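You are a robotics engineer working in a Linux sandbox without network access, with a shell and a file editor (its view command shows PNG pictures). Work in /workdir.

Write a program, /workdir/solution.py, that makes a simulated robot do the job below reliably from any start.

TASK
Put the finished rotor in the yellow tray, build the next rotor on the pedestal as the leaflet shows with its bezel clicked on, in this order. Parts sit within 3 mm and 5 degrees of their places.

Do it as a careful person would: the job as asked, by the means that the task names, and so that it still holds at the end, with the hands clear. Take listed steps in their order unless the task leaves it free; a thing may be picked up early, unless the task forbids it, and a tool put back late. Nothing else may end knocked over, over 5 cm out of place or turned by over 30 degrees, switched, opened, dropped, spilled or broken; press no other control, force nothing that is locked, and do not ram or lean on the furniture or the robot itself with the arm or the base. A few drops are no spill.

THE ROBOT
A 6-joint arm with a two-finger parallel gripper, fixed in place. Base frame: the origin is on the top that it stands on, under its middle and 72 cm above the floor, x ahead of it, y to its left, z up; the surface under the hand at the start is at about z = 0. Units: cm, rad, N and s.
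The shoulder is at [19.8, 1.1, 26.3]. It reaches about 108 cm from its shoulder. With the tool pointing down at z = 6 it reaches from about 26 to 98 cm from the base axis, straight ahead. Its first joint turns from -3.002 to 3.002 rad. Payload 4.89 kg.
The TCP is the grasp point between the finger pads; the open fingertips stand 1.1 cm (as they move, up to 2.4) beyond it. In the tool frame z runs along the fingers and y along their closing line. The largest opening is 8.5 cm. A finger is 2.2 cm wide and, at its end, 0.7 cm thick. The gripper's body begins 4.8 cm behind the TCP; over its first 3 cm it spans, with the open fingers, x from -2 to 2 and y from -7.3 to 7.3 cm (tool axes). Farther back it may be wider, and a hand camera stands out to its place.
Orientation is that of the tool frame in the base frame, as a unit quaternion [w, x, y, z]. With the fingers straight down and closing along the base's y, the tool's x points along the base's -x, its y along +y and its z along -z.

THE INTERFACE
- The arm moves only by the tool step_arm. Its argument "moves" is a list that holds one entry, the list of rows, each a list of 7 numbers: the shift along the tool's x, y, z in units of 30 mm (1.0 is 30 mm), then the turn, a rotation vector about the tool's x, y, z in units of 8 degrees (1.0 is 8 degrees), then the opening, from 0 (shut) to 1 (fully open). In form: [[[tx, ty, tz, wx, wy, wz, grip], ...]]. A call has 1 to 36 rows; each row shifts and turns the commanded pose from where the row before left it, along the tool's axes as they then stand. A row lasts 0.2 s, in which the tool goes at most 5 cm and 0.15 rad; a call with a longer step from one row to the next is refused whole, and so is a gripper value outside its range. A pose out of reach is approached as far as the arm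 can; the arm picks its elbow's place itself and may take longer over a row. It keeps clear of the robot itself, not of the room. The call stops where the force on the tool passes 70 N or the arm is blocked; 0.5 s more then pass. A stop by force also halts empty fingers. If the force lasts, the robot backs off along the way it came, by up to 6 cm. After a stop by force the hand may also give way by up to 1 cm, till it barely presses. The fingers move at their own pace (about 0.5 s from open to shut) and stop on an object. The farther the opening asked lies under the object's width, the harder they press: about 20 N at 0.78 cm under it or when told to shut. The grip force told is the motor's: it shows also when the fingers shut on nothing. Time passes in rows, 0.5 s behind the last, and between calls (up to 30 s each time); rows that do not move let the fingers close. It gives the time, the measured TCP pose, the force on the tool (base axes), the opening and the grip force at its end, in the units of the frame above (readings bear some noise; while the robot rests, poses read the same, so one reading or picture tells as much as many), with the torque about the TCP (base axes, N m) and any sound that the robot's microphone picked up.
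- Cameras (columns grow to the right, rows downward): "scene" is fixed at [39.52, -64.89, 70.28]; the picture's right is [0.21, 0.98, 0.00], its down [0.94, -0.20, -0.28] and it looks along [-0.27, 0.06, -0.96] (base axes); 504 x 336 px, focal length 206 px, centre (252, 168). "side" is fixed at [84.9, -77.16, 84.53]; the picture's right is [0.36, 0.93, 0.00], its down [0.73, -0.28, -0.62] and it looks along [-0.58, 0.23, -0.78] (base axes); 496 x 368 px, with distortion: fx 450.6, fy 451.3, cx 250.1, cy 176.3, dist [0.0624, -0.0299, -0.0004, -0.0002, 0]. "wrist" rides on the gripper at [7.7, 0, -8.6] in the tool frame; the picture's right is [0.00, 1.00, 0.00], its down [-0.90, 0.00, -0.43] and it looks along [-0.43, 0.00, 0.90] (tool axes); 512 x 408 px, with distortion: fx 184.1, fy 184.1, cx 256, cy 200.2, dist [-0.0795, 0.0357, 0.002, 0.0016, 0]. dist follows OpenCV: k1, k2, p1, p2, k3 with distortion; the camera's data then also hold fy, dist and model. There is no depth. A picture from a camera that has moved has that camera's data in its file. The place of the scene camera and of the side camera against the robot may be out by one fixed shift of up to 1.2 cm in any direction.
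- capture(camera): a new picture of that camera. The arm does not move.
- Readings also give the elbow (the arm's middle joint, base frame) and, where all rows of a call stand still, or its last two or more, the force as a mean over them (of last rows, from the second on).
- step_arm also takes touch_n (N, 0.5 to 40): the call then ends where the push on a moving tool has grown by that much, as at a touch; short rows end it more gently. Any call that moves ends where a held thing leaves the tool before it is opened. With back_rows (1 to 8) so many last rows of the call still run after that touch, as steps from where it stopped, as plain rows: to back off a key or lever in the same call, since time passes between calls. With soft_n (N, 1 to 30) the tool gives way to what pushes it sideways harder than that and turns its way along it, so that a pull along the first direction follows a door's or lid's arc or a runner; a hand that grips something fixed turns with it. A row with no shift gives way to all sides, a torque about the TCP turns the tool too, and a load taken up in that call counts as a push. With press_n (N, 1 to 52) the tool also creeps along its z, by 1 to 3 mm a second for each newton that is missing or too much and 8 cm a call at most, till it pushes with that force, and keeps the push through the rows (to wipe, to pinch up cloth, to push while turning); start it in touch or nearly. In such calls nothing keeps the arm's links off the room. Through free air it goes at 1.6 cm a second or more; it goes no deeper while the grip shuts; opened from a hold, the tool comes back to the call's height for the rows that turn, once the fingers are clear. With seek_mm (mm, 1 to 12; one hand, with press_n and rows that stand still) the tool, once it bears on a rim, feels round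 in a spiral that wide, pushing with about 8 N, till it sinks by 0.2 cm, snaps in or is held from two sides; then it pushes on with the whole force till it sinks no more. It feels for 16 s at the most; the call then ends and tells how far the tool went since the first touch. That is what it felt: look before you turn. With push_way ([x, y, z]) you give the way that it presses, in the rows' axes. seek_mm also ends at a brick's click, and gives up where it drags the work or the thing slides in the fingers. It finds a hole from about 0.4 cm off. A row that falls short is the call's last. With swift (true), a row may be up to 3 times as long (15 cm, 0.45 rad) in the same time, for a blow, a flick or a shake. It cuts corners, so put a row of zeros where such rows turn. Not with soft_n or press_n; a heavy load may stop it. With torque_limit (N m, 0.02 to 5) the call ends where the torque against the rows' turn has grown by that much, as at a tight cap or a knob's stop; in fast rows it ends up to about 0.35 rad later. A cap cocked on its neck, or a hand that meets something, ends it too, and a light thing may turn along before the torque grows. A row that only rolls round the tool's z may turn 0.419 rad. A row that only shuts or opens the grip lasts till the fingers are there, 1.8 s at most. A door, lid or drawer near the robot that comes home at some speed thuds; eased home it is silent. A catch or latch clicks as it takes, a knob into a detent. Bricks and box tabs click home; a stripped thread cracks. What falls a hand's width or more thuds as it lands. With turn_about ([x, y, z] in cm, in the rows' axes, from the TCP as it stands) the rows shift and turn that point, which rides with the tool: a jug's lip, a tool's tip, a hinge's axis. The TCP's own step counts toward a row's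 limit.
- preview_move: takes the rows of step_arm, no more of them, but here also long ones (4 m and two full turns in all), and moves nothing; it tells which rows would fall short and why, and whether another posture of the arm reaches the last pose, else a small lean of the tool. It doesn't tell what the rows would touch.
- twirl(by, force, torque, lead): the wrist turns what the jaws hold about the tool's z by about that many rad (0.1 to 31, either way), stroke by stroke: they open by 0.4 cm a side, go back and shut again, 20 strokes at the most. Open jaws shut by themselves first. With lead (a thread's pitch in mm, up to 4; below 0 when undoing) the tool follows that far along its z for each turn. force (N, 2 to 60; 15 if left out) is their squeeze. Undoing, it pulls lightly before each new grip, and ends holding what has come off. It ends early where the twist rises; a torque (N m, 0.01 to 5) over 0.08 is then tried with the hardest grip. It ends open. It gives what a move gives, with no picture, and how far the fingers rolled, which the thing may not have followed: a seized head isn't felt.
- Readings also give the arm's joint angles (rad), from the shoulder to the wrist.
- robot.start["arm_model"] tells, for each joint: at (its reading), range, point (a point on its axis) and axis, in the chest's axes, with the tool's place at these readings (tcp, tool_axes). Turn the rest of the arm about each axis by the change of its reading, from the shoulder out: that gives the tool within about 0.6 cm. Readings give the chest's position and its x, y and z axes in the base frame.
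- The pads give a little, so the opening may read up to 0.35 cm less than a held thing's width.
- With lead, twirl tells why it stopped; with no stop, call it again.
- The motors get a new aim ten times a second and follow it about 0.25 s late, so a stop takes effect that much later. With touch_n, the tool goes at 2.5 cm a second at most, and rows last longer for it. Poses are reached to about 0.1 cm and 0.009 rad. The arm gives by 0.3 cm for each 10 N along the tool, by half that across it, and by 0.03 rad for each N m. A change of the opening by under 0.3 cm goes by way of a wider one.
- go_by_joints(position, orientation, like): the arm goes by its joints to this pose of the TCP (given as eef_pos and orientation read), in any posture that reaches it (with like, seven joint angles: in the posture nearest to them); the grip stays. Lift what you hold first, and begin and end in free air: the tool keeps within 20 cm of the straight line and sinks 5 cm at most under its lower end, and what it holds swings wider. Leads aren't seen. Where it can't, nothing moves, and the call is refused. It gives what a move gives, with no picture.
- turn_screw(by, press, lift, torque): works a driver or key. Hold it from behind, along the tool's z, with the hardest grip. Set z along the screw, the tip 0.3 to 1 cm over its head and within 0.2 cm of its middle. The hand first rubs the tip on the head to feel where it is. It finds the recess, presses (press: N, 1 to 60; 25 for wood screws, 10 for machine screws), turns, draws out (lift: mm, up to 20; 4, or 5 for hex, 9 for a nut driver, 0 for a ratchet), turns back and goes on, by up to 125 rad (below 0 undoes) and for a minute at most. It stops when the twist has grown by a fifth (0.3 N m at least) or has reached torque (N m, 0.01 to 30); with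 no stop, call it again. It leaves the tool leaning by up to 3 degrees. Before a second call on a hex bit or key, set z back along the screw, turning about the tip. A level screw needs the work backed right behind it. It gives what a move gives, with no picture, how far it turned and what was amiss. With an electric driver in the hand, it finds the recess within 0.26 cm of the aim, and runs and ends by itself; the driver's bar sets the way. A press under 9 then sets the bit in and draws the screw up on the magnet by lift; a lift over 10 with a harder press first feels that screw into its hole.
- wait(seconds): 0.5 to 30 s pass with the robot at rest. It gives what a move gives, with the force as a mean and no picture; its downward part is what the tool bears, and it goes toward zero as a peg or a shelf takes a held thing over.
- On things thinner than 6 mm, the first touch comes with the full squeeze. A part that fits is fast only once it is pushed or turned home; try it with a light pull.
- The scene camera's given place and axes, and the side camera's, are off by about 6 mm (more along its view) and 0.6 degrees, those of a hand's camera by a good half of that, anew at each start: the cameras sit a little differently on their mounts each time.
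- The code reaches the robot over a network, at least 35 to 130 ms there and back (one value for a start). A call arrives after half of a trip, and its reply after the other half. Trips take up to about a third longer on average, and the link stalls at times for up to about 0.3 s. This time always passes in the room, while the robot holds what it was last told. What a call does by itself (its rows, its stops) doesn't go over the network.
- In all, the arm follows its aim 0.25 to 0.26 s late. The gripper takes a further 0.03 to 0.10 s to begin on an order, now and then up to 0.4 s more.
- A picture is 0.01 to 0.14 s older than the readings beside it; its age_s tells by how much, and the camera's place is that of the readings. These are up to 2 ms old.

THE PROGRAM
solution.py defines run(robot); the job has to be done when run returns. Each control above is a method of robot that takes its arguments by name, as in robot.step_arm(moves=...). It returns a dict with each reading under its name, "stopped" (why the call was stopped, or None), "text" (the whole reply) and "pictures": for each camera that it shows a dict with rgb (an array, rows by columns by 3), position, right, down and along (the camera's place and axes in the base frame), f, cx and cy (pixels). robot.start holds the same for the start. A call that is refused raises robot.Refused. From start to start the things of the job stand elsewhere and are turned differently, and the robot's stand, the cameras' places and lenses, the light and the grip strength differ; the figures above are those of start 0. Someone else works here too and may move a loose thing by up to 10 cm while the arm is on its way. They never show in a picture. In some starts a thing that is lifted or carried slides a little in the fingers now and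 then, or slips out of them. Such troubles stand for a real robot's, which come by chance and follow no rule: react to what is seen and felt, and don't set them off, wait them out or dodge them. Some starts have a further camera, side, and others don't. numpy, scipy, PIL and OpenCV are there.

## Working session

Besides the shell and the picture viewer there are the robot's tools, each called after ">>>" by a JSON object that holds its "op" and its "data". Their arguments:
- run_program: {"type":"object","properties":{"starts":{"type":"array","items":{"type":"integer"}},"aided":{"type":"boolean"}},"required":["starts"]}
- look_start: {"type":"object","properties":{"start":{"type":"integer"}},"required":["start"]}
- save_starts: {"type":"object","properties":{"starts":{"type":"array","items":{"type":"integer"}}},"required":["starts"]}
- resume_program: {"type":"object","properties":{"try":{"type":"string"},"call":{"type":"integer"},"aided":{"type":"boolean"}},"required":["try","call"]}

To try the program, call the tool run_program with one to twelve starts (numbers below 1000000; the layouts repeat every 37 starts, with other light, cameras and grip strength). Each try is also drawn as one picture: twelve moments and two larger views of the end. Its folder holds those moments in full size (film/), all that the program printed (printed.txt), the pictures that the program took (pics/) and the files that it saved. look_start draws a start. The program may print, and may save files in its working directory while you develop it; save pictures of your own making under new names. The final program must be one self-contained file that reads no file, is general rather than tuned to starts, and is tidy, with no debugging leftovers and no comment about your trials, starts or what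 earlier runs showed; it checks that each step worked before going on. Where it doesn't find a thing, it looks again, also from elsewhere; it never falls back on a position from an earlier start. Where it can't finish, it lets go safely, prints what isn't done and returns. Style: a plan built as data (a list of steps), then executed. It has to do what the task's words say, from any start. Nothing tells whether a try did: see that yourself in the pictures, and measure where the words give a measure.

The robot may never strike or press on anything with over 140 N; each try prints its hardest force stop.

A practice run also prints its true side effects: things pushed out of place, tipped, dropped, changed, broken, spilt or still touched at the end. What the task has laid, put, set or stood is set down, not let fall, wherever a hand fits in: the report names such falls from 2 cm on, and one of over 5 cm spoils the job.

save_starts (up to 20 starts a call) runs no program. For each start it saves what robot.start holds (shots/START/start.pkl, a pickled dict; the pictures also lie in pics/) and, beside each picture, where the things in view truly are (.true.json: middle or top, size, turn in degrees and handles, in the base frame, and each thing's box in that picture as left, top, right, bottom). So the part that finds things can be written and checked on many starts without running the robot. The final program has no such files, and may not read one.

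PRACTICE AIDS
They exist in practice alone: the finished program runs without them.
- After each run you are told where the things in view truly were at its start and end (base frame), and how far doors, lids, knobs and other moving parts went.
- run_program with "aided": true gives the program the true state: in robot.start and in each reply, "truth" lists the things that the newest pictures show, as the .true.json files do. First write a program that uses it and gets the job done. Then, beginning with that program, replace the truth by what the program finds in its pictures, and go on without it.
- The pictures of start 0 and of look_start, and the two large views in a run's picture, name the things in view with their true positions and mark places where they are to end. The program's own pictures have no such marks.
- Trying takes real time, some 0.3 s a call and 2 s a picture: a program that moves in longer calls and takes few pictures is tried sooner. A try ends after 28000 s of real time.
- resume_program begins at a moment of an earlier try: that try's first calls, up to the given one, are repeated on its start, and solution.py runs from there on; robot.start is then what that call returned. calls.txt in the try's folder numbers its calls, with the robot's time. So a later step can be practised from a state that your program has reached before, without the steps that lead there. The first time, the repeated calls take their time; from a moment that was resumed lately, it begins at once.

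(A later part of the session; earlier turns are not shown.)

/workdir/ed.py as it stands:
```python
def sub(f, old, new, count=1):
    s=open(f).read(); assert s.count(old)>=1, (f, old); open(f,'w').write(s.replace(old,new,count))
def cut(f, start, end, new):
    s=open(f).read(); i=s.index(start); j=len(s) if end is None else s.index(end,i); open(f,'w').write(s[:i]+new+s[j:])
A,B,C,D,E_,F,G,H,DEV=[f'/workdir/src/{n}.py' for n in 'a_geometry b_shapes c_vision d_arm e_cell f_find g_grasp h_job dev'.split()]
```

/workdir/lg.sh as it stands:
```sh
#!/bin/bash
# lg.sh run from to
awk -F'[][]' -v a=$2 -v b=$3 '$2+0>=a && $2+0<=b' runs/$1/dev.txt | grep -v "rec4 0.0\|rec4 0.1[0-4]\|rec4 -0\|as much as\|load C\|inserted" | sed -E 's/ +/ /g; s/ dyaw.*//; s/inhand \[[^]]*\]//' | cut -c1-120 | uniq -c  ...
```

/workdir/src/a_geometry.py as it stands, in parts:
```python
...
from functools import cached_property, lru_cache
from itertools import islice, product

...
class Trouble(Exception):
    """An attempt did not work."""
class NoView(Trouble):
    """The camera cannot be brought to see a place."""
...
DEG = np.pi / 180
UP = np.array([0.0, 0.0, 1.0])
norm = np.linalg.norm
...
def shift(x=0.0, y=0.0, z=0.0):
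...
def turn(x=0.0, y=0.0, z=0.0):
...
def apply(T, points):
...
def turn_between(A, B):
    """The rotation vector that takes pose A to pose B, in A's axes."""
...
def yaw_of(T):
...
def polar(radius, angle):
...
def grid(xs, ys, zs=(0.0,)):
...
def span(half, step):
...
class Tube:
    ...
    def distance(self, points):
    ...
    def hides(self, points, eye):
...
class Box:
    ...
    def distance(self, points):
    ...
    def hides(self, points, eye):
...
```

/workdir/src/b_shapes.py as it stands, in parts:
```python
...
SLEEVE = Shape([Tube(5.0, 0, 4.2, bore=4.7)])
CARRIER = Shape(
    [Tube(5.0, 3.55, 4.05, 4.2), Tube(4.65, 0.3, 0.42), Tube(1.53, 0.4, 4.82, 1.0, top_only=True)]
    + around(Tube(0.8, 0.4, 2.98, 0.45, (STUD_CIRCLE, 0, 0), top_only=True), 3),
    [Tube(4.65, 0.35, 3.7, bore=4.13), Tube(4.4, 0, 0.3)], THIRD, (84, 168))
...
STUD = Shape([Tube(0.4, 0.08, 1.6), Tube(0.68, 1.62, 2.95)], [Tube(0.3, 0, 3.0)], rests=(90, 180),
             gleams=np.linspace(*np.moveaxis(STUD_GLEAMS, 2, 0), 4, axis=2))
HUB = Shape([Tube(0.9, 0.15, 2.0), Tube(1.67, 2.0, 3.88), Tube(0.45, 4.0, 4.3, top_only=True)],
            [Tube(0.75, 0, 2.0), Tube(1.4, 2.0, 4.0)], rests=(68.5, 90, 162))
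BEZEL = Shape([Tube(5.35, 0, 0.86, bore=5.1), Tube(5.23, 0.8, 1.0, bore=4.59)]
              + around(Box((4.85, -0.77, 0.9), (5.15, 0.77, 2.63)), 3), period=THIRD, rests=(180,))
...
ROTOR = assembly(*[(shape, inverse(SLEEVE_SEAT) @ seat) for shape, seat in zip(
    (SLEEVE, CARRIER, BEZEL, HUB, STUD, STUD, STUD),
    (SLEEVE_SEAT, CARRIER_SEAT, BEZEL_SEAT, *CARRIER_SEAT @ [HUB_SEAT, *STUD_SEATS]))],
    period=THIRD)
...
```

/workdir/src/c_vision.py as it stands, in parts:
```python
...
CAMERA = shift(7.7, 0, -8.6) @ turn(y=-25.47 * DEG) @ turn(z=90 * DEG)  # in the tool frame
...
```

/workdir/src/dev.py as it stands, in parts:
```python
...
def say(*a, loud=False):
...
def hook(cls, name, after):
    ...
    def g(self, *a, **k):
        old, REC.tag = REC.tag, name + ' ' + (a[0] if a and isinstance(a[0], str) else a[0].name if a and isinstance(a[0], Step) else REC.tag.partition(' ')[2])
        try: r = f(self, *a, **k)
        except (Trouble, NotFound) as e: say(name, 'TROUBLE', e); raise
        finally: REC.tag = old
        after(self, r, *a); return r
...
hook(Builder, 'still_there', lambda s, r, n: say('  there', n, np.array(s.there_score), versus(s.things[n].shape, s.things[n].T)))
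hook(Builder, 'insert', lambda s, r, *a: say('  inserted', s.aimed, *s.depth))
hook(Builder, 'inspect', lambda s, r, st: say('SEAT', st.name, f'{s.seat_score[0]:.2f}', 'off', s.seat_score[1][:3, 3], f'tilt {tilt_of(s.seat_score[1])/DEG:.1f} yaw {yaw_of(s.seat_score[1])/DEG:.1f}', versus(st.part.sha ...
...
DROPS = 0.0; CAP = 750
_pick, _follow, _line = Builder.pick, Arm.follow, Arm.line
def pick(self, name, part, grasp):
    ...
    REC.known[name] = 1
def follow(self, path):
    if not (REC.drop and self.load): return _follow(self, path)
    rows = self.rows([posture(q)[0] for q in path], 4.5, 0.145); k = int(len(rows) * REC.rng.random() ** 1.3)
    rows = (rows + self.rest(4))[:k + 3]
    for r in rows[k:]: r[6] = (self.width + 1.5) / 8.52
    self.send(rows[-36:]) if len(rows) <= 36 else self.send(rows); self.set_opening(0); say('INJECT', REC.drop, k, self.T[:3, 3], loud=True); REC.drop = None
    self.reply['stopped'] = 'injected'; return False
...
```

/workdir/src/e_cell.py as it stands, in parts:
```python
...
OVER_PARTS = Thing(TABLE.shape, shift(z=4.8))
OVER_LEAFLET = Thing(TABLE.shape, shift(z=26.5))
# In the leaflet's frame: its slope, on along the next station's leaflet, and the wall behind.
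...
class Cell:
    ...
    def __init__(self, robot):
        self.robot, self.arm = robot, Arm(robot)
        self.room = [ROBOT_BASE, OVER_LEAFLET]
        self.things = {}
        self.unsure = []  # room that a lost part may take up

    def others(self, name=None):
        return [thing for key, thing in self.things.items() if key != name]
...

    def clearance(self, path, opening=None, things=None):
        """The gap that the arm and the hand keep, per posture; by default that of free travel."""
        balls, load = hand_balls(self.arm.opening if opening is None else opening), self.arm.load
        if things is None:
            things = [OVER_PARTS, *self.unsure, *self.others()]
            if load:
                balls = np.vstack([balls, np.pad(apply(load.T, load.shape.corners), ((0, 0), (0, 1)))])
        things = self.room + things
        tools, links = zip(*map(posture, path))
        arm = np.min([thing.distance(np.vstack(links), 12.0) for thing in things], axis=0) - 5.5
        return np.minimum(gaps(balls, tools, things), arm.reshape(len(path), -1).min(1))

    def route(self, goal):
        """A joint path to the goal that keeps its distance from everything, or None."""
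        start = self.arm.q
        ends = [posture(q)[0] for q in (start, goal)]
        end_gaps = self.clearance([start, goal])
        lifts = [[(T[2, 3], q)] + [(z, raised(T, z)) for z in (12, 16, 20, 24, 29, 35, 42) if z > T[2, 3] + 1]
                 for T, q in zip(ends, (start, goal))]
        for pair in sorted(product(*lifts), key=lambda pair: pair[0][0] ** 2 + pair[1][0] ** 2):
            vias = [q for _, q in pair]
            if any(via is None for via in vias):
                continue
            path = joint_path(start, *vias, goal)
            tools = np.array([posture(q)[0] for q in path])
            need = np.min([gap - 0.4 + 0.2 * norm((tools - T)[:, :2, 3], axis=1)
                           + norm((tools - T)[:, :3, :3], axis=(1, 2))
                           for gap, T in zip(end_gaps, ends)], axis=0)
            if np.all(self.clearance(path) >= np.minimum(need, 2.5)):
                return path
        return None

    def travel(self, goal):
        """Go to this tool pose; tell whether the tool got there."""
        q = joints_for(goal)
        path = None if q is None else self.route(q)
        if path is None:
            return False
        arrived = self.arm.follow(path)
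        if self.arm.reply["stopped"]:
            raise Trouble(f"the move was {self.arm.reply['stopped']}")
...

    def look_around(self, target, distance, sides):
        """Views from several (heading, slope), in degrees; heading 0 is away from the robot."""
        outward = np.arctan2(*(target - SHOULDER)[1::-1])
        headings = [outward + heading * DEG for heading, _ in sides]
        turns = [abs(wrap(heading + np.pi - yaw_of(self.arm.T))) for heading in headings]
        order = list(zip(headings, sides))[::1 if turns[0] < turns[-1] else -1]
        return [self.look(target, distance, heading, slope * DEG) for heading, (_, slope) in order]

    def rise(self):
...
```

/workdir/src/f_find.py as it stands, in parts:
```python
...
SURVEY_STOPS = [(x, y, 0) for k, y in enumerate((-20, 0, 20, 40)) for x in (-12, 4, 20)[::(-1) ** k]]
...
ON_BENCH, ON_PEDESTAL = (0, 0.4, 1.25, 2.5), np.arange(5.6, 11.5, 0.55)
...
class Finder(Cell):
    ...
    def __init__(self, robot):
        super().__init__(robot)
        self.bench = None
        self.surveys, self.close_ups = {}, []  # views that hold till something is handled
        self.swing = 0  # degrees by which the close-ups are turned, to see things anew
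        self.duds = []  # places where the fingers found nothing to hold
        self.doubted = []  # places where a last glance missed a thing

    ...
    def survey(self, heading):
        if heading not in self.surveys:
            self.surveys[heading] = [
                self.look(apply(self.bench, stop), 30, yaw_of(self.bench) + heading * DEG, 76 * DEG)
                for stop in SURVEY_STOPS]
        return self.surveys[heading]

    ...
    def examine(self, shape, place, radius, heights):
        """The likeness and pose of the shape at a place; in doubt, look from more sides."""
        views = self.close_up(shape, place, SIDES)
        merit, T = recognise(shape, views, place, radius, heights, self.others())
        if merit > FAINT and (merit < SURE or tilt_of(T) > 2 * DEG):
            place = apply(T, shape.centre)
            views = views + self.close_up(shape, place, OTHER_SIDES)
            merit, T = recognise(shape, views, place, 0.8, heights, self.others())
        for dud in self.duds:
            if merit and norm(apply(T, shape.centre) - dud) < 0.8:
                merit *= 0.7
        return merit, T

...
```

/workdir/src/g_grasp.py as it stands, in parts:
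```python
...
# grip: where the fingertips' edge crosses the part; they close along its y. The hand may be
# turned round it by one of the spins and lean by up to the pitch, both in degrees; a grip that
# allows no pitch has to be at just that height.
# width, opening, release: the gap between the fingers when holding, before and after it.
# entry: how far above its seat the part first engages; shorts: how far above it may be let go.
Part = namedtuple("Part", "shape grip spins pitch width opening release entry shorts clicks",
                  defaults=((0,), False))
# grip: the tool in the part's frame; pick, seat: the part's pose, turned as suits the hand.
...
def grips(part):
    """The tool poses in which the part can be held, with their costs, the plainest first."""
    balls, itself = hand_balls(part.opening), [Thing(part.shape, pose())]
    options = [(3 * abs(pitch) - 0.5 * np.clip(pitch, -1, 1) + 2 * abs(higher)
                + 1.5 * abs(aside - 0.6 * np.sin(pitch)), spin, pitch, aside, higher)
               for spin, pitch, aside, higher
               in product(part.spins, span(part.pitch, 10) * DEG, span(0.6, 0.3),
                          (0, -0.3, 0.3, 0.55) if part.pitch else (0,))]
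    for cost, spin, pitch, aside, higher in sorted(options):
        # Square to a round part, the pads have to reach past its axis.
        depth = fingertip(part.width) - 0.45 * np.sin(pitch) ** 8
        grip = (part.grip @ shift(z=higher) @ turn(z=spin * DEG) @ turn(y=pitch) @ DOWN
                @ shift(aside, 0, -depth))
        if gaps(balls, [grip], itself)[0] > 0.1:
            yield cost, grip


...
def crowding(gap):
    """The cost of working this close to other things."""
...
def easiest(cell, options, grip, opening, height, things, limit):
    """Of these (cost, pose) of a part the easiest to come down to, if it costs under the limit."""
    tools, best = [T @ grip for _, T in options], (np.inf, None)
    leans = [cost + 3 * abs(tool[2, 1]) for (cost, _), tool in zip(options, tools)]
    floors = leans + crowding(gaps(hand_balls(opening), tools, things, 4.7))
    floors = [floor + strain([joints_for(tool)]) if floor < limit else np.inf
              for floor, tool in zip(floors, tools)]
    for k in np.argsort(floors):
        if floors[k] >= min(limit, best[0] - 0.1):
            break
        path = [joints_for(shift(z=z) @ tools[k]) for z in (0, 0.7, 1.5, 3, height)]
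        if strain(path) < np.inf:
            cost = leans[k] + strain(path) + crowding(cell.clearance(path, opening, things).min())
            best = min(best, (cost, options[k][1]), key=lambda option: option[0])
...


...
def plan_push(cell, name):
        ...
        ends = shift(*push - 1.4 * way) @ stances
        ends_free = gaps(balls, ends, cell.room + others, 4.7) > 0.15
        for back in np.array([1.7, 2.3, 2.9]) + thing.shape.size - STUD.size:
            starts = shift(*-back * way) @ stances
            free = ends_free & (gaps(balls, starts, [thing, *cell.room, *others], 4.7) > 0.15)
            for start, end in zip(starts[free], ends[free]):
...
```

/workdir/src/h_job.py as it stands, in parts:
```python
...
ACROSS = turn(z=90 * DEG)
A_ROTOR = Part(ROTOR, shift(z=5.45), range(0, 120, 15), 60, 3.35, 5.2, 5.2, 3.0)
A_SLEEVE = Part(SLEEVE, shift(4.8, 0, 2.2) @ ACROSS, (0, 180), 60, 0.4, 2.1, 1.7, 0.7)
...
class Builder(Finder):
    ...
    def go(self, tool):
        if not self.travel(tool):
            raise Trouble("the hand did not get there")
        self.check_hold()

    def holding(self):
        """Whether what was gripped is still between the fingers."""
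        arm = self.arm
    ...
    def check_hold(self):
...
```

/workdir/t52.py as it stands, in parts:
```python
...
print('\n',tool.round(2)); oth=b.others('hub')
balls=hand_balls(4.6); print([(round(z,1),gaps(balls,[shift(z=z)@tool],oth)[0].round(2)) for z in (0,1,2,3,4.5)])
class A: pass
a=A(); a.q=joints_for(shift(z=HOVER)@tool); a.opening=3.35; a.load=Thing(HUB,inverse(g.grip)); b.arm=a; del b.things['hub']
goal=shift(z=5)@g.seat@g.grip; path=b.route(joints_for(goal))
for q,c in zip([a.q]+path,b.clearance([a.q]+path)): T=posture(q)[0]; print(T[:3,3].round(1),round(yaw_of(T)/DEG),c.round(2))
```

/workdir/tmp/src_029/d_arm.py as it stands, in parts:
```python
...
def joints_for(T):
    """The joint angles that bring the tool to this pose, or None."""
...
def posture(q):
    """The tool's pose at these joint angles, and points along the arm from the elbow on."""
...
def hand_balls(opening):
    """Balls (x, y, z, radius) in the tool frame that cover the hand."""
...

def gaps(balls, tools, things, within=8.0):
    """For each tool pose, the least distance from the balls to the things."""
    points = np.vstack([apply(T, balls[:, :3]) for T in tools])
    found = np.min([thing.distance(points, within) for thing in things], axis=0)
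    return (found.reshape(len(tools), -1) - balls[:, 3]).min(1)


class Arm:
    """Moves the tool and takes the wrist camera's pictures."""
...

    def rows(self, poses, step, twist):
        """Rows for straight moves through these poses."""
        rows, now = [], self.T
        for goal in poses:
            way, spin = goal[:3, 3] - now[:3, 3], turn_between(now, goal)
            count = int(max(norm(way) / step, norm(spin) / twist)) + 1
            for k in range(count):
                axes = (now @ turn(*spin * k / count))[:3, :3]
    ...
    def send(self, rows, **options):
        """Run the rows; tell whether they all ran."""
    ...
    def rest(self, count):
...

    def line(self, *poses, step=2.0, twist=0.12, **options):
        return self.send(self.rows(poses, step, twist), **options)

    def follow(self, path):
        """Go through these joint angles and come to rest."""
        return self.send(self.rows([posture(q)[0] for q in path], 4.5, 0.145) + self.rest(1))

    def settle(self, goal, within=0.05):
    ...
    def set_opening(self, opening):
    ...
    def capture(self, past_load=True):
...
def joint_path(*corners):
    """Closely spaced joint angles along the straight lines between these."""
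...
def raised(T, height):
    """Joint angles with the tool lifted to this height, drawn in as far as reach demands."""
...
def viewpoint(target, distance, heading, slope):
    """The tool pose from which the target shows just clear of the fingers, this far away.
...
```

```bash
cd /workdir && ./lg.sh 031_start26 255 300 | head; ./lg.sh 031_start16 340 385 | head -12; cat > e1.py <<'EOF'
from ed import *
# per-thing gaps
cut(D,'def gaps(','class Arm','''def gaps(balls, tools, things, within=8.0):
    """The least distance from the balls to each thing (rows) at each tool pose (columns)."""
    points = np.vstack([apply(T, balls[:, :3]) for T in tools])
    found = np.array([thing.distance(points, within) for thing in things])
    return (found.reshape(len(things), len(tools), -1) - balls[:, 3]).min(2)


''')
sub(D,'''    def rows(self, poses, step, twist):
        """Rows for straight moves through these poses."""
        rows, now = [], self.T
        for goal in poses:
            way, spin = goal[:3, 3] - now[:3, 3], turn_between(now, goal)
            count = int(max(norm(way) / step, norm(spin) / twist)) + 1
''','''    def rows(self, poses, steps):
        """Rows for straight moves through these poses, each in steps of at most this length."""
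        rows, now = [], self.T
        for goal, step in zip(poses, steps):
            way, spin = goal[:3, 3] - now[:3, 3], turn_between(now, goal)
            count = int(max(norm(way) / step, norm(spin) / min(0.145, 0.08 * step))) + 1
''')
sub(D,'''    def line(self, *poses, step=2.0, twist=0.12, **options):
        return self.send(self.rows(poses, step, twist), **options)

    def follow(self, path):
        """Go through these joint angles and come to rest."""
        return self.send(self.rows([posture(q)[0] for q in path], 4.5, 0.145) + self.rest(1))
''','''    def line(self, goal, step=2.0, **options):
        return self.send(self.rows([goal], [step]), **options)

    def follow(self, path, steps=repeat(4.5)):
        """Go through these joint angles and come to rest."""
        return self.send(self.rows([posture(q)[0] for q in path], steps) + self.rest(1))
''')
sub(A,'from itertools import islice, product','from itertools import islice, product, repeat')
cut(E_,'    def clearance(','    def look_around','''    def clearance(self, path, opening=None, things=None):
        """The gaps that arm and hand keep, per thing and posture; by default as in free travel."""
        balls, load = hand_balls(self.arm.opening if opening is None else opening), self.arm.load
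        if things is None:
            things = [*self.unsure, *self.others(), OVER_PARTS]
            if load:
                balls = np.vstack([balls, np.pad(apply(load.T, load.shape.corners), ((0, 0), (0, 1)))])
        things = self.room + things
        tools, links = zip(*map(posture, path))
        arm = np.array([thing.distance(np.vstack(links), 12.0) for thing in things]) - 5.5
        return np.minimum(gaps(balls, tools, things), arm.reshape(len(things), len(path), -1).min(2))

    def route(self, goal):
        """A joint path to the goal that draws away from all that is near its ends, or None."""
        start = self.arm.q
        ends = [posture(q)[0] for q in (start, goal)]
        end_gaps = self.clearance([start, goal]).T[..., None]
        lifts = [[(T[2, 3], q)] + [(z, raised(T, z)) for z in LEVELS if z > T[2, 3] + 1]
                 for T, q in zip(ends, (start, goal))]
        for pair in sorted(product(*lifts), key=lambda pair: pair[0][0] ** 2 + pair[1][0] ** 2):
            vias = [q for _, q in pair]
            if any(via is None for via in vias):
                continue
            path = joint_path(start, *vias, goal)
            tools = np.array([posture(q)[0] for q in path])
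            need = np.min([gap - 0.4 + 0.25 * norm((tools - T)[:, :2, 3], axis=1)
                           + norm((tools - T)[:, :3, :3], axis=(1, 2))
                           for gap, T in zip(end_gaps, ends)], axis=0)
            if np.all(self.clearance(path) >= np.minimum(need, 2.5)):
                return path
        return None

    def travel(self, goal):
        """Go to this tool pose, slowly where things are near; tell whether the tool got there."""
        q = joints_for(goal)
        path = None if q is None else self.route(q)
        if path is None:
            return False
        gap = np.pad(self.clearance([self.arm.q, *path])[:-1].min(0), (0, 1), "edge")
        arrived = self.arm.follow(path, np.clip(np.min([gap[:-2], gap[1:-1], gap[2:]], 0), 0.8, 4.5))
        if self.arm.reply["stopped"]:
            raise Trouble("the move was stopped")
        return arrived

    def look(self, target, distance, heading, slope, spots=()):
        """A new view of the target from about there, with a free line of sight to the spots."""
        changes = grid((0, 3, 6, 10, 16), span(180, 20), (0, -10, 10, -20, 20, -30, -40))
        tools = [viewpoint(target, distance + farther, heading + aside * DEG, slope + steeper * DEG)
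                 for farther, aside, steeper in changes]
        eyes = (tools @ CAMERA)[:, :3, 3]
        used = np.any([norm(eyes - eye, axis=1) < 4.5 for eye in self.eyes], axis=0)
        for k in np.argsort(np.abs(changes) @ (1 / 4, 1 / 35, 1 / 14) + 2 * used):
            q = joints_for(tools[k])
            if (q is not None and self.clearance([q]).min() > 2.0
                    and not any(thing.hides(spot[None], eyes[k]) for spot in spots
                                for thing in self.screens(target))
                    and self.travel(tools[k])):
                self.eyes.append(eyes[k])
                return self.arm.capture()
        raise NoView("there is no place to look from")

    def screens(self, target):
        """The things that may hide the target, unless it is part of them."""
        return [thing for thing in self.others() if norm((thing.middle - target)[:2]) > 4]

''')
sub(E_,'''        return [self.look(target, distance, heading, slope * DEG) for heading, (_, slope) in order]
''','''        spots = [spot for spot in target + np.vstack([0.5 * UP, polar(0.8, np.arange(4) * 90 * DEG)])
                 if all(thing.distance(spot[None]) > 0.2 for thing in self.screens(target))]
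        return [self.look(target, distance, heading, slope * DEG, spots)
                for heading, (_, slope) in order]
''')
sub(E_,'''        self.unsure = []  # room that a lost part may take up
''','''        self.unsure = []  # room that a lost part may take up
        self.eyes = []  # where the camera has been since something was last handled
''')
sub(E_,'OVER_LEAFLET =','LEVELS = (12, 16, 20, 24, 29, 35, 42)  # heights at which the tool may cross the bench\nOVER_LEAFLET =')
sub(F,'        self.surveys, self.close_ups = {}, []\n\n','        self.surveys, self.close_ups, self.eyes = {}, [], []\n\n')
sub(F,'''            self.surveys[heading] = [
                self.look(apply(self.bench, stop), 30, yaw_of(self.bench) + heading * DEG, 76 * DEG)
                for stop in SURVEY_STOPS]
''','''            self.surveys[heading], self.eyes = [], []
            for stop in apply(self.bench, SURVEY_STOPS):
                with suppress(NoView):
                    self.surveys[heading].append(
                        self.look(stop, 30, yaw_of(self.bench) + heading * DEG, 76 * DEG))
''')
sub(F,'''                merit *= 0.7
        return merit, T''','''                merit *= 0.7
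        return merit * (0.7 if heights is ON_PEDESTAL else 1), T''')
sub(G,'gaps(balls, [grip], itself)[0] > 0.1','gaps(balls, [grip], itself).min() > 0.1')
sub(G,'crowding(gaps(hand_balls(opening), tools, things, 4.7))','crowding(gaps(hand_balls(opening), tools, things, 4.7).min(0))')
sub(G,'gaps(balls, ends, cell.room + others, 4.7) > 0.15','gaps(balls, ends, cell.room + others, 4.7).min(0) > 0.15')
sub(G,'(gaps(balls, starts, [thing, *cell.room, *others], 4.7) > 0.15)','(gaps(balls, starts, [thing, *cell.room, *others], 4.7).min(0) > 0.15)')
sub(G,'''# turned round it by one of the spins and lean by up to the pitch, both in degrees; a grip that
# allows no pitch has to be at just that height.
''','''# turned round it by one of the spins, lean by up to the pitch (both in degrees) and hold higher.
''')
sub(G,'''"shape grip spins pitch width opening release entry shorts clicks",
                  defaults=((0,), False))''','''"shape grip width opening release entry spins pitch highers shorts clicks",
                  defaults=((0,), 60, (0, -0.3, 0.3, 0.55), (0,), False))''')
sub(G,'''span(0.6, 0.3),
                          (0, -0.3, 0.3, 0.55) if part.pitch else (0,))]''','''span(0.6, 0.3), part.highers)]''')
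cut(H,'A_ROTOR =','PLAN =','''A_ROTOR = Part(ROTOR, shift(z=5.45), 3.35, 5.2, 5.2, 3.0, spins=range(0, 120, 15))
A_SLEEVE = Part(SLEEVE, shift(4.8, 0, 2.2) @ ACROSS, 0.4, 2.1, 1.7, 0.7, spins=(0, 180))
A_CARRIER = Part(CARRIER, shift(z=3.5), 3.02, 4.2, 3.8, 3.5, spins=(0, 30, 60, 90))
A_STUD = Part(STUD, shift(z=2.1), 1.37, 2.5, 1.9, 1.7,
              pitch=150, highers=(0, -0.3, 0.3), shorts=(0, 0.4, 0.8))
A_HUB = Part(HUB, shift(z=2.4), 3.35, 4.6, 4.2, 2.0, pitch=150, shorts=(0, 0.4, 0.8))
A_BEZEL = Part(BEZEL, shift(5.0, 0, 1.35) @ ACROSS, 0.35, 1.9, 1.6, 0.8, spins=(0, 180), clicks=True)
STUD_BY_ITS_ENDS = Part(STUD, shift(0, 0.3, 1.5) @ turn(x=90 * DEG), 3.0, 4.0, 4.0, 0.3,
                        pitch=0, highers=(0,))

''')
sub(H,'''        if not self.travel(tool):
            raise Trouble("the hand did not get there")
        self.check_hold()
''','''        try:
            if not self.travel(tool):
                raise Trouble("the hand did not get there")
        finally:
            self.check_hold()
''')
cut(DEV,'def follow(self, path):','Builder.pick,','''def follow(self, path, steps=repeat(4.5)):
    if not (REC.drop and self.load): return _follow(self, path, steps)
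    rows = self.rows([posture(q)[0] for q in path], steps); k = int(len(rows) * REC.rng.random() ** 1.3)
    rows = (rows + self.rest(4))[:k + 3]
    for r in rows[k:]: r[6] = (self.width + 1.5) / 8.52
    self.send(rows[-36:]) if len(rows) <= 36 else self.send(rows); self.set_opening(0); say('INJECT', REC.drop, k, self.T[:3, 3], loud=True); REC.drop = None
    self.reply['stopped'] = 'injected'; return False
''')
sub(DEV,"        except (Trouble, NotFound) as e: say(name, 'TROUBLE', e); raise","        except (Trouble, NotFound) as e: say(name, 'TROUBLE', e, REC.last['eef_pos'], REC.last['opening']); raise")
sub(DEV,"hook(Builder, 'insert'","hook(Builder, 'pick', lambda s, r, *a: None)\nhook(Builder, 'insert'")
EOF
python3 e1.py; grep -n "twist\|\.line(.*,.*@.*,.*@" src/*.py; python3 - <<'EOF'
s=open('/workdir/t52.py').read().replace("gaps(balls,[shift(z=z)@tool],oth)[0]","gaps(balls,[shift(z=z)@tool],oth).min()").replace("b.clearance([a.q]+path)):","b.clearance([a.q]+path)[:-1].min(0)):")
open('/workdir/t52.py','w').write(s)
EOF
python3 t52.py
```

```text
[258] SEAT second stud 0.51 off [0.05 0.04 0.03] tilt 0.0 yaw -0.0 at [ 22.02 -50.64 9.12] err [ 0.02 -0.04 0.02] tilt 0
[258] plan third stud cost 2.2 tilt 0/0 short 0.8 t 3  to [ 20.7 -55.46 7.59] 0
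[261] there third stud [0.1 0.22 0.44] at [ 25.98 -61.45 1.5 ] err [-0.02 -0.05 0. ] tilt 0.0/0
[264] PRINT third stud: it is no longer where it was
[282] rec4 0.94 t 1 at [ 26.04 -61.44 1.5 ] err [ 0.04 -0.04 0. ] tilt 0.0/0
[282] find third stud at [ 26.04 -61.44 1.5 ] err [ 0.04 -0.04 0. ] tilt 0.0/0
[282] plan third stud cost 2.2 tilt 0/0 short 0.8 t 3  to [ 20.7 -55.46 7.59] 0
[285] there third stud [0.11 0.19 0.41] at [ 26.04 -61.44 1.5 ] err [ 0.04 -0.04 0. ] tilt 0.0/0
[342] ! step_arm stopped in row 8: the held thing left the tool; the commanded pose is [58.71, -26.71, 19.49] [-0.4, -0.
[342] insert TROUBLE the move was stopped in row 8: the held thing left the tool; the commanded pose is now the measured
[345] PRINT hub: the move was stopped in row 8: the held thing left the tool; the commanded pose is now the measured one
[373] rec4 2.85 t 1 at [ 63.23 -17.92 2.15] err [-0.07 -0.02 -0.05] tilt 0.0/0
[373] find hub at [ 63.23 -17.92 2.15] err [-0.07 -0.02 -0.05] tilt 0.0/0
[373] plan hub cost 0.0 tilt 0/0 short 0 t 0  to [ 58.91 -26.75 9.09] 0
[376] there hub [0.41 0.41 1. ] at [ 63.23 -17.92 2.15] err [-0.07 -0.02 -0.05] tilt 0.0/0

 [[-0.71 -0.71  0.   64.07]
 [-0.71  0.71  0.   37.01]
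 [ 0.    0.   -1.    4.71]
 [ 0.    0.    0.    1.  ]]
[(0, np.float64(0.72)), (1, np.float64(1.0)), (2, np.float64(0.99)), (3, np.float64(0.99)), (4.5, np.float64(1.38))]
[64.1 37.   9.2] -135 1.26
[64.3 37.1 11.9] -135 1.41
[64.3 37.1 14.6] -135 2.08
[64.3 37.1 17.3] -135 3.2
[64.1 37.  20. ] -135 4.0
[63.5 35.5 19.8] -141 4.0
[62.9 34.1 19.6] -147 4.0
[62.2 32.7 19.3] -153 3.62
[61.5 31.3 19.1] -159 3.25
[60.7 29.9 18.8] -165 2.99
[60.7 29.9 18.8] -165 2.99
```

```bash
cd /workdir && ls && cat mk.sh && wc -l src/*.py && cat src/a_*.py src/b_*.py
```

```text
base.py
bench.py
cal0.py
dv.py
e1.py
ed.py
ex1.py
ex10.py
ex11.py
ex2.py
ex3.py
ex4.py
ex5.py
ex6.py
ex7.py
ex8.py
ex9.py
inhand.py
jv.py
kin.py
lg.sh
lm.py
meas.py
mk.sh
mont.py
pics
runs
shots
solution.py
src
start0
summ.py
t1.py
t10.py
t11.py
t12.py
t13.py
t14.py
t15.py
t16.py
t17.py
t18.py
t19.py
t2.py
t20.py
t21.py
t22.py
t23.py
t24.py
t25.py
t26.py
t27.py
t28.py
t29.py
t3.py
t30.py
t31.py
t32.py
t33.py
t34.py
t35.py
t36.py
t37.py
t38.py
t39.py
t4.py
t40.py
t41.py
t42.py
t43.py
t44.py
t45.py
t46.py
t47.py
t48.py
t49.py
t5.py
t50.py
t51.py
t52.py
t6.py
t7.py
t8.py
t9.py
tab.py
tmp
tri.py
#!/bin/bash
cd /workdir
if [ "$1" = final ]; then cat src/[a-h]_*.py | grep -v '# DEV$' > solution.py; else cat src/[a-h]_*.py src/dev.py > solution.py; fi
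python3 -c "import ast;ast.parse(open('solution.py').read())" && wc -l solution.py
  260 src/a_geometry.py
   53 src/b_shapes.py
  348 src/c_vision.py
   30 src/collect.py
  178 src/d_arm.py
   88 src/dev.py
  125 src/e_cell.py
  188 src/f_find.py
  116 src/g_grasp.py
  320 src/h_job.py
 1706 total
"""Put the finished rotor in the yellow tray and build the next one on the pedestal.

Every thing is described by a few solids. The same solids give the edges that are sought in
the wrist camera's pictures, tell what hides what, and are the obstacles for grasps and
paths. Lengths are in cm, angles in rad unless said otherwise; a pose is a 4 x 4 matrix.
"""
from collections import namedtuple
from contextlib import suppress
from copy import copy
from functools import cached_property, lru_cache
from itertools import islice, product, repeat

import cv2
import numpy as np
from scipy.spatial.transform import Rotation


class Trouble(Exception):
    """An attempt did not work."""


class NoView(Trouble):
    """The camera cannot be brought to see a place."""


class NotFound(Exception):
    """A thing could not be found from anywhere."""


# ------------------------------------------------------------------------------ geometry

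DEG = np.pi / 180
UP = np.array([0.0, 0.0, 1.0])
norm = np.linalg.norm


def pose(position=(0, 0, 0), axes=np.eye(3)):
    T = np.eye(4)
    T[:3, :3], T[:3, 3] = axes, position
    return T


def shift(x=0.0, y=0.0, z=0.0):
    return pose((x, y, z))


def turn(x=0.0, y=0.0, z=0.0):
    return pose(axes=cv2.Rodrigues(np.array([x, y, z], float))[0])


def inverse(T):
    return pose(-T[:3, 3] @ T[:3, :3], T[:3, :3].T)


def apply(T, points):
    return np.asarray(points, float) @ T[:3, :3].T + T[:3, 3]


def turn_between(A, B):
    """The rotation vector that takes pose A to pose B, in A's axes."""
    return Rotation.from_matrix(A[:3, :3].T @ B[:3, :3]).as_rotvec()


def yaw_of(T):
    return np.arctan2(T[1, 0], T[0, 0])


def tilt_of(T):
    return np.arccos(np.clip(T[2, 2], -1, 1))


def wrap(angle, period=2 * np.pi):
    return (angle + period / 2) % period - period / 2


def polar(radius, angle):
    return np.array([radius * np.cos(angle), radius * np.sin(angle), 0 * angle]).T


def grid(xs, ys, zs=(0.0,)):
    return np.stack(np.meshgrid(xs, ys, zs, indexing="ij"), -1).reshape(-1, 3).astype(float)


def span(half, step):
    return np.arange(-round(half / step), round(half / step) + 1) * step


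def signed_distance(beyond):
    """The distance to a solid, from how far a point lies beyond its faces along each axis."""
    return norm(np.maximum(beyond, 0), axis=1) + np.minimum(beyond.max(axis=1), 0)


SKIN = 0.04  # a sight line may graze a solid this deep


class Tube:
    """A cylinder along z, hollow if it has a bore. Only its top's edges show if `top_only`."""
    plain = False

    def __init__(self, radius, low, high, bore=0.0, at=(0, 0, 0), top_only=False):
        self.radius, self.low, self.high, self.bore = radius, low, high, bore
        self.at, self.top_only = np.array(at, float), top_only

    def placed(self, T):
        return Tube(self.radius, self.low, self.high, self.bore, apply(T, self.at), self.top_only)

    def corners(self):
        ring = self.at + polar(self.radius, np.arange(24) * 15 * DEG)
        return np.vstack([ring + self.low * UP, ring + self.high * UP])

    def distance(self, points):
        p = points - self.at
        r = np.hypot(p[:, 0], p[:, 1])
        radial = np.maximum(r - self.radius, self.bore - r if self.bore else -np.inf)
        return signed_distance(np.c_[radial, np.maximum(self.low - p[:, 2], p[:, 2] - self.high)])

    def hides(self, points, eye):
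        p, d = points - self.at, eye - points + 1e-9
        ends = (np.array([[self.low + SKIN], [self.high - SKIN]]) - p[:, 2]) / d[:, 2]
        first, last = np.clip(np.sort(ends, axis=0), 0, 1)
        p, d = p[:, :2], d[:, :2]
        nearest = np.clip(-(p * d).sum(1) / (d * d).sum(1), first, last)
        r = norm(p + np.stack([first, last, nearest])[..., None] * d, axis=2)
        return (first < last) & (r[2] < self.radius - SKIN) & (r.max(0) > self.bore + SKIN)

    def edges(self, eye, spacing):
        """Points on the rims and on the two outlines of the wall, each with its tangent."""
        found = []
        for r, z in product((self.radius, self.bore), (self.high, self.low)):
            if r and (z == self.high or not self.top_only):
                a = np.linspace(0, 2 * np.pi, max(10, int(6.3 * r / spacing)), endpoint=False)
                found.append(np.c_[polar(r, a) + z * UP, polar(1, a + np.pi / 2)])
        x, y, _ = eye - self.at
        count = int((self.high - self.low) / spacing)
        if np.hypot(x, y) > 1.2 * self.radius and count and not self.top_only:
            zs = np.linspace(self.low, self.high, count + 2)[1:-1, None]
            for side in (-1, 1):
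                a = np.arctan2(y, x) + side * np.arccos(self.radius / np.hypot(x, y))
                found.append(np.c_[polar(self.radius, a) + zs * UP, np.tile(UP, (count, 1))])
        return np.vstack(found) + np.r_[self.at, 0, 0, 0]


class Box:
    """A block; its faces show no detail if it is `plain`."""

    def __init__(self, low, high, frame=np.eye(4), plain=False):
        self.low, self.high, self.frame = np.minimum(low, high), np.maximum(low, high), frame
        self.inward, self.plain = inverse(frame), plain

    def placed(self, T):
        return Box(self.low, self.high, T @ self.frame, self.plain)

    def corners(self):
        return apply(self.frame, grid(*np.c_[self.low, self.high]))

    def distance(self, points):
        p = apply(self.inward, points)
        return signed_distance(np.maximum(self.low - p, p - self.high))

    def hides(self, points, eye):
        p = apply(self.inward, points)
        ends = (np.array([[self.low + SKIN], [self.high - SKIN]]) - p) / (
            apply(self.inward, eye) - p + 1e-9)
        return np.maximum(ends.min(0).max(1), 0) < np.minimum(ends.max(0).min(1), 1)

    def edges(self, eye, spacing):
        found = []
        for axis in range(3):
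            count = int((self.high[axis] - self.low[axis]) / spacing)
            ranges = list(np.c_[self.low, self.high])
            ranges[axis] = np.linspace(*ranges[axis], count + 2)[1:-1]
            points = apply(self.frame, grid(*ranges))
            found.append(np.c_[points, np.tile(self.frame[:3, axis], (len(points), 1))])
        return np.vstack(found)


class Shape:
    """Solids that make up a thing. `filler` takes up room but shows no edges worth seeking."""

    def __init__(self, solids, filler=(), period=0.0, rests=(90,), gleams=None):
        self.shown, self.filler = list(solids), list(filler)
        self.solids = self.shown + self.filler
        self.period = period  # it looks the same after this turn about z; 0 if it is round
        self.rests = rests  # the tilts, in degrees, at which it lies when it has tipped over
        self.gleams = gleams
        self.corners = np.vstack([solid.corners() for solid in self.solids])
        self.centre = (self.corners.min(0) + self.corners.max(0)) / 2
        self.size = norm(self.corners - self.centre, axis=1).max()
        self.small = self.size < 3

    @cached_property
    def bulk(self):
        """Points spread evenly through the solids."""
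        points = np.random.default_rng(0).uniform(self.corners.min(0), self.corners.max(0), (3000, 3))
        return points[self.distance(points) < 0]

    def turned(self):
        """What of it looks the same at any turn about z."""
        kept = [solid for solid in self.shown if isinstance(solid, Tube) and not solid.at[:2].any()]
        return Shape(kept, self.filler, gleams=self.gleams)

    def distance(self, points):
        return np.min([solid.distance(points) for solid in self.solids], axis=0)

    def hides(self, points, eye):
        return np.any([solid.hides(points, eye) for solid in self.solids], axis=0)

    def edges(self, eye, spacing):
        found = np.vstack([solid.edges(eye, spacing) for solid in self.shown])
        return found[~self.hides(found[:, :3], eye)]

    def tipped(self, tilts, step):
        """Its poses on z = 0 with its middle over the origin, at these tilts in degrees."""
        found = []
        for tilt in np.array(tilts) * DEG:
            T = turn(y=tilt) @ shift(*-self.centre)
            T = shift(z=-apply(T, self.corners)[:, 2].min()) @ T
            count = max(1, round(2 * np.pi * np.sin(tilt) / step))
            found += [turn(z=2 * np.pi * k / count) @ T for k in range(count)]
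        return found


class Thing:
    def __init__(self, shape, T):
        self.shape, self.T = shape, T

    @property
    def middle(self):
        return apply(self.T, self.shape.centre)

    def distance(self, points, within=8.0):
        """Each point's distance from the thing, cut off at `within`."""
        found = np.full(len(points), within)
        near = norm(points - self.middle, axis=1) < self.shape.size + within
        if near.any():
            local = apply(inverse(self.T), points[near])
            found[near] = np.minimum(self.shape.distance(local), within)
        return found

    def near_line(self, a, b, margin):
        """Whether the thing may come within this margin of the line from a to b."""
        way, middle = b - a, self.middle
        nearest = a + way * np.clip((middle - a) @ way / (way @ way), 0, 1)
        return norm(nearest - middle) < self.shape.size + margin

    def hides(self, points, eye):
        inward = inverse(self.T)
        return self.shape.hides(apply(inward, points), apply(inward, eye))


def around(solid, count, first=0.0):
    return [solid.placed(turn(z=first + 2 * np.pi * k / count)) for k in range(count)]


def assembly(*members, period=0.0):
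    """One shape from (shape, pose) pairs."""
    return Shape([solid.placed(T) for shape, T in members for solid in shape.shown],
                 [solid.placed(T) for shape, T in members for solid in shape.filler], period)


# -------------------------------------------------------------------------------- things
# The bench frame has its origin under the pedestal's middle, x toward the leaflet and z up.

THIRD = 120 * DEG
STUD_CIRCLE = 2.87

SLEEVE = Shape([Tube(5.0, 0, 4.2, bore=4.7)])
CARRIER = Shape(
    [Tube(5.0, 3.55, 4.05, 4.2), Tube(4.65, 0.3, 0.42), Tube(1.53, 0.4, 4.82, 1.0, top_only=True)]
    + around(Tube(0.8, 0.4, 2.98, 0.45, (STUD_CIRCLE, 0, 0), top_only=True), 3),
    [Tube(4.65, 0.35, 3.7, bore=4.13), Tube(4.4, 0, 0.3)], THIRD, (84, 168))
# A lying stud shines along its axis: pairs of a bright and a dark stroke, as (across, along).
STUD_GLEAMS = [[((0, 2.7), (0, 2.4)), ((-0.2, 3.2), (0.2, 3.2))],
               [((0, 0.3), (0, 0.6)), ((-0.1, -0.2), (0.1, -0.2))]] + [
    [((side * bright, low), (side * bright, high)), ((side * dark, first), (side * dark, last))]
    for side in (-1, 1) for bright, low, high, dark, first, last in (
        (0, 1.9, 2.7, 0.75, 1.9, 2.7), (0, 0.3, 1.3, 0.5, 0.3, 1.3), (0.2, 1.9, 2.7, 0.5, 0.5, 1.3))]
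STUD = Shape([Tube(0.4, 0.08, 1.6), Tube(0.68, 1.62, 2.95)], [Tube(0.3, 0, 3.0)], rests=(90, 180),
             gleams=np.linspace(*np.moveaxis(STUD_GLEAMS, 2, 0), 4, axis=2))
HUB = Shape([Tube(0.9, 0.15, 2.0), Tube(1.67, 2.0, 3.88), Tube(0.45, 4.0, 4.3, top_only=True)],
            [Tube(0.75, 0, 2.0), Tube(1.4, 2.0, 4.0)], rests=(68.5, 90, 162))
BEZEL = Shape([Tube(5.35, 0, 0.86, bore=5.1), Tube(5.23, 0.8, 1.0, bore=4.59)]
              + around(Box((4.85, -0.77, 0.9), (5.15, 0.77, 2.63)), 3), period=THIRD, rests=(180,))

SLEEVE_SEAT = shift(z=5.6)
CARRIER_SEAT = shift(z=6.3)
BEZEL_SEAT = turn(z=-90 * DEG) @ shift(z=9.65)
# These are given in the carrier's frame.
STUD_SEATS = [turn(z=k * THIRD) @ shift(STUD_CIRCLE, 0, 1.3) for k in range(3)]
HUB_SEAT = shift(z=2.8)

ROTOR = assembly(*[(shape, inverse(SLEEVE_SEAT) @ seat) for shape, seat in zip(
    (SLEEVE, CARRIER, BEZEL, HUB, STUD, STUD, STUD),
    (SLEEVE_SEAT, CARRIER_SEAT, BEZEL_SEAT, *CARRIER_SEAT @ [HUB_SEAT, *STUD_SEATS]))],
    period=THIRD)
PEDESTAL = Shape(
    [Box((-6, -6, 0), (6, 6, 1.25), plain=True), Tube(5.2, 4.8, 5.6), Tube(4.68, 5.6, 6.3)]
    + around(Tube(0.5, 1.2, 1.36, 0.25, (5.115, 5.115, 0), top_only=True), 4)
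    + around(Tube(0.5, 6.2, 6.32, 0.25, (2.51, 2.51, 0), top_only=True), 4),
    [Tube(3.4, 1.2, 4.8)], 90 * DEG)
TRAY = Shape(around(Box((7.55, -7.6, 0), (7.95, 7.6, 2)), 4),
             [Box((-6.9, -6.9, 0), (6.9, 6.9, 0.4), plain=True)]
             + around(Tube(1.0, 0, 0.5, at=(6.7, 6.7, 0)), 4), 90 * DEG)
RACK = Shape(
    [Box((-2, -8.9, 0), (2, 8.9, 2.5), plain=True), Box((-2, -10.4, 0), (2, 10.4, 0.3), plain=True)]
    + [Tube(radius, 2, 2.5, at=(0, y, 0), top_only=True)
       for radius, y in ((1.05, -6.85), (0.5, -2.25), (0.5, 2.3), (0.5, 6.9))],
    around(Tube(0.7, 0, 0.4, at=(0, 9.6, 0)), 2), 2 * np.pi)
LEAN = turn(y=27 * DEG)
LEAFLET = Shape([Box((0, -21, 0), (0.3, 21, 29.7), LEAN)], period=2 * np.pi)
TABLE = Thing(Shape([Box((-200, -200, -50), (200, 200, 0))]), pose())
```

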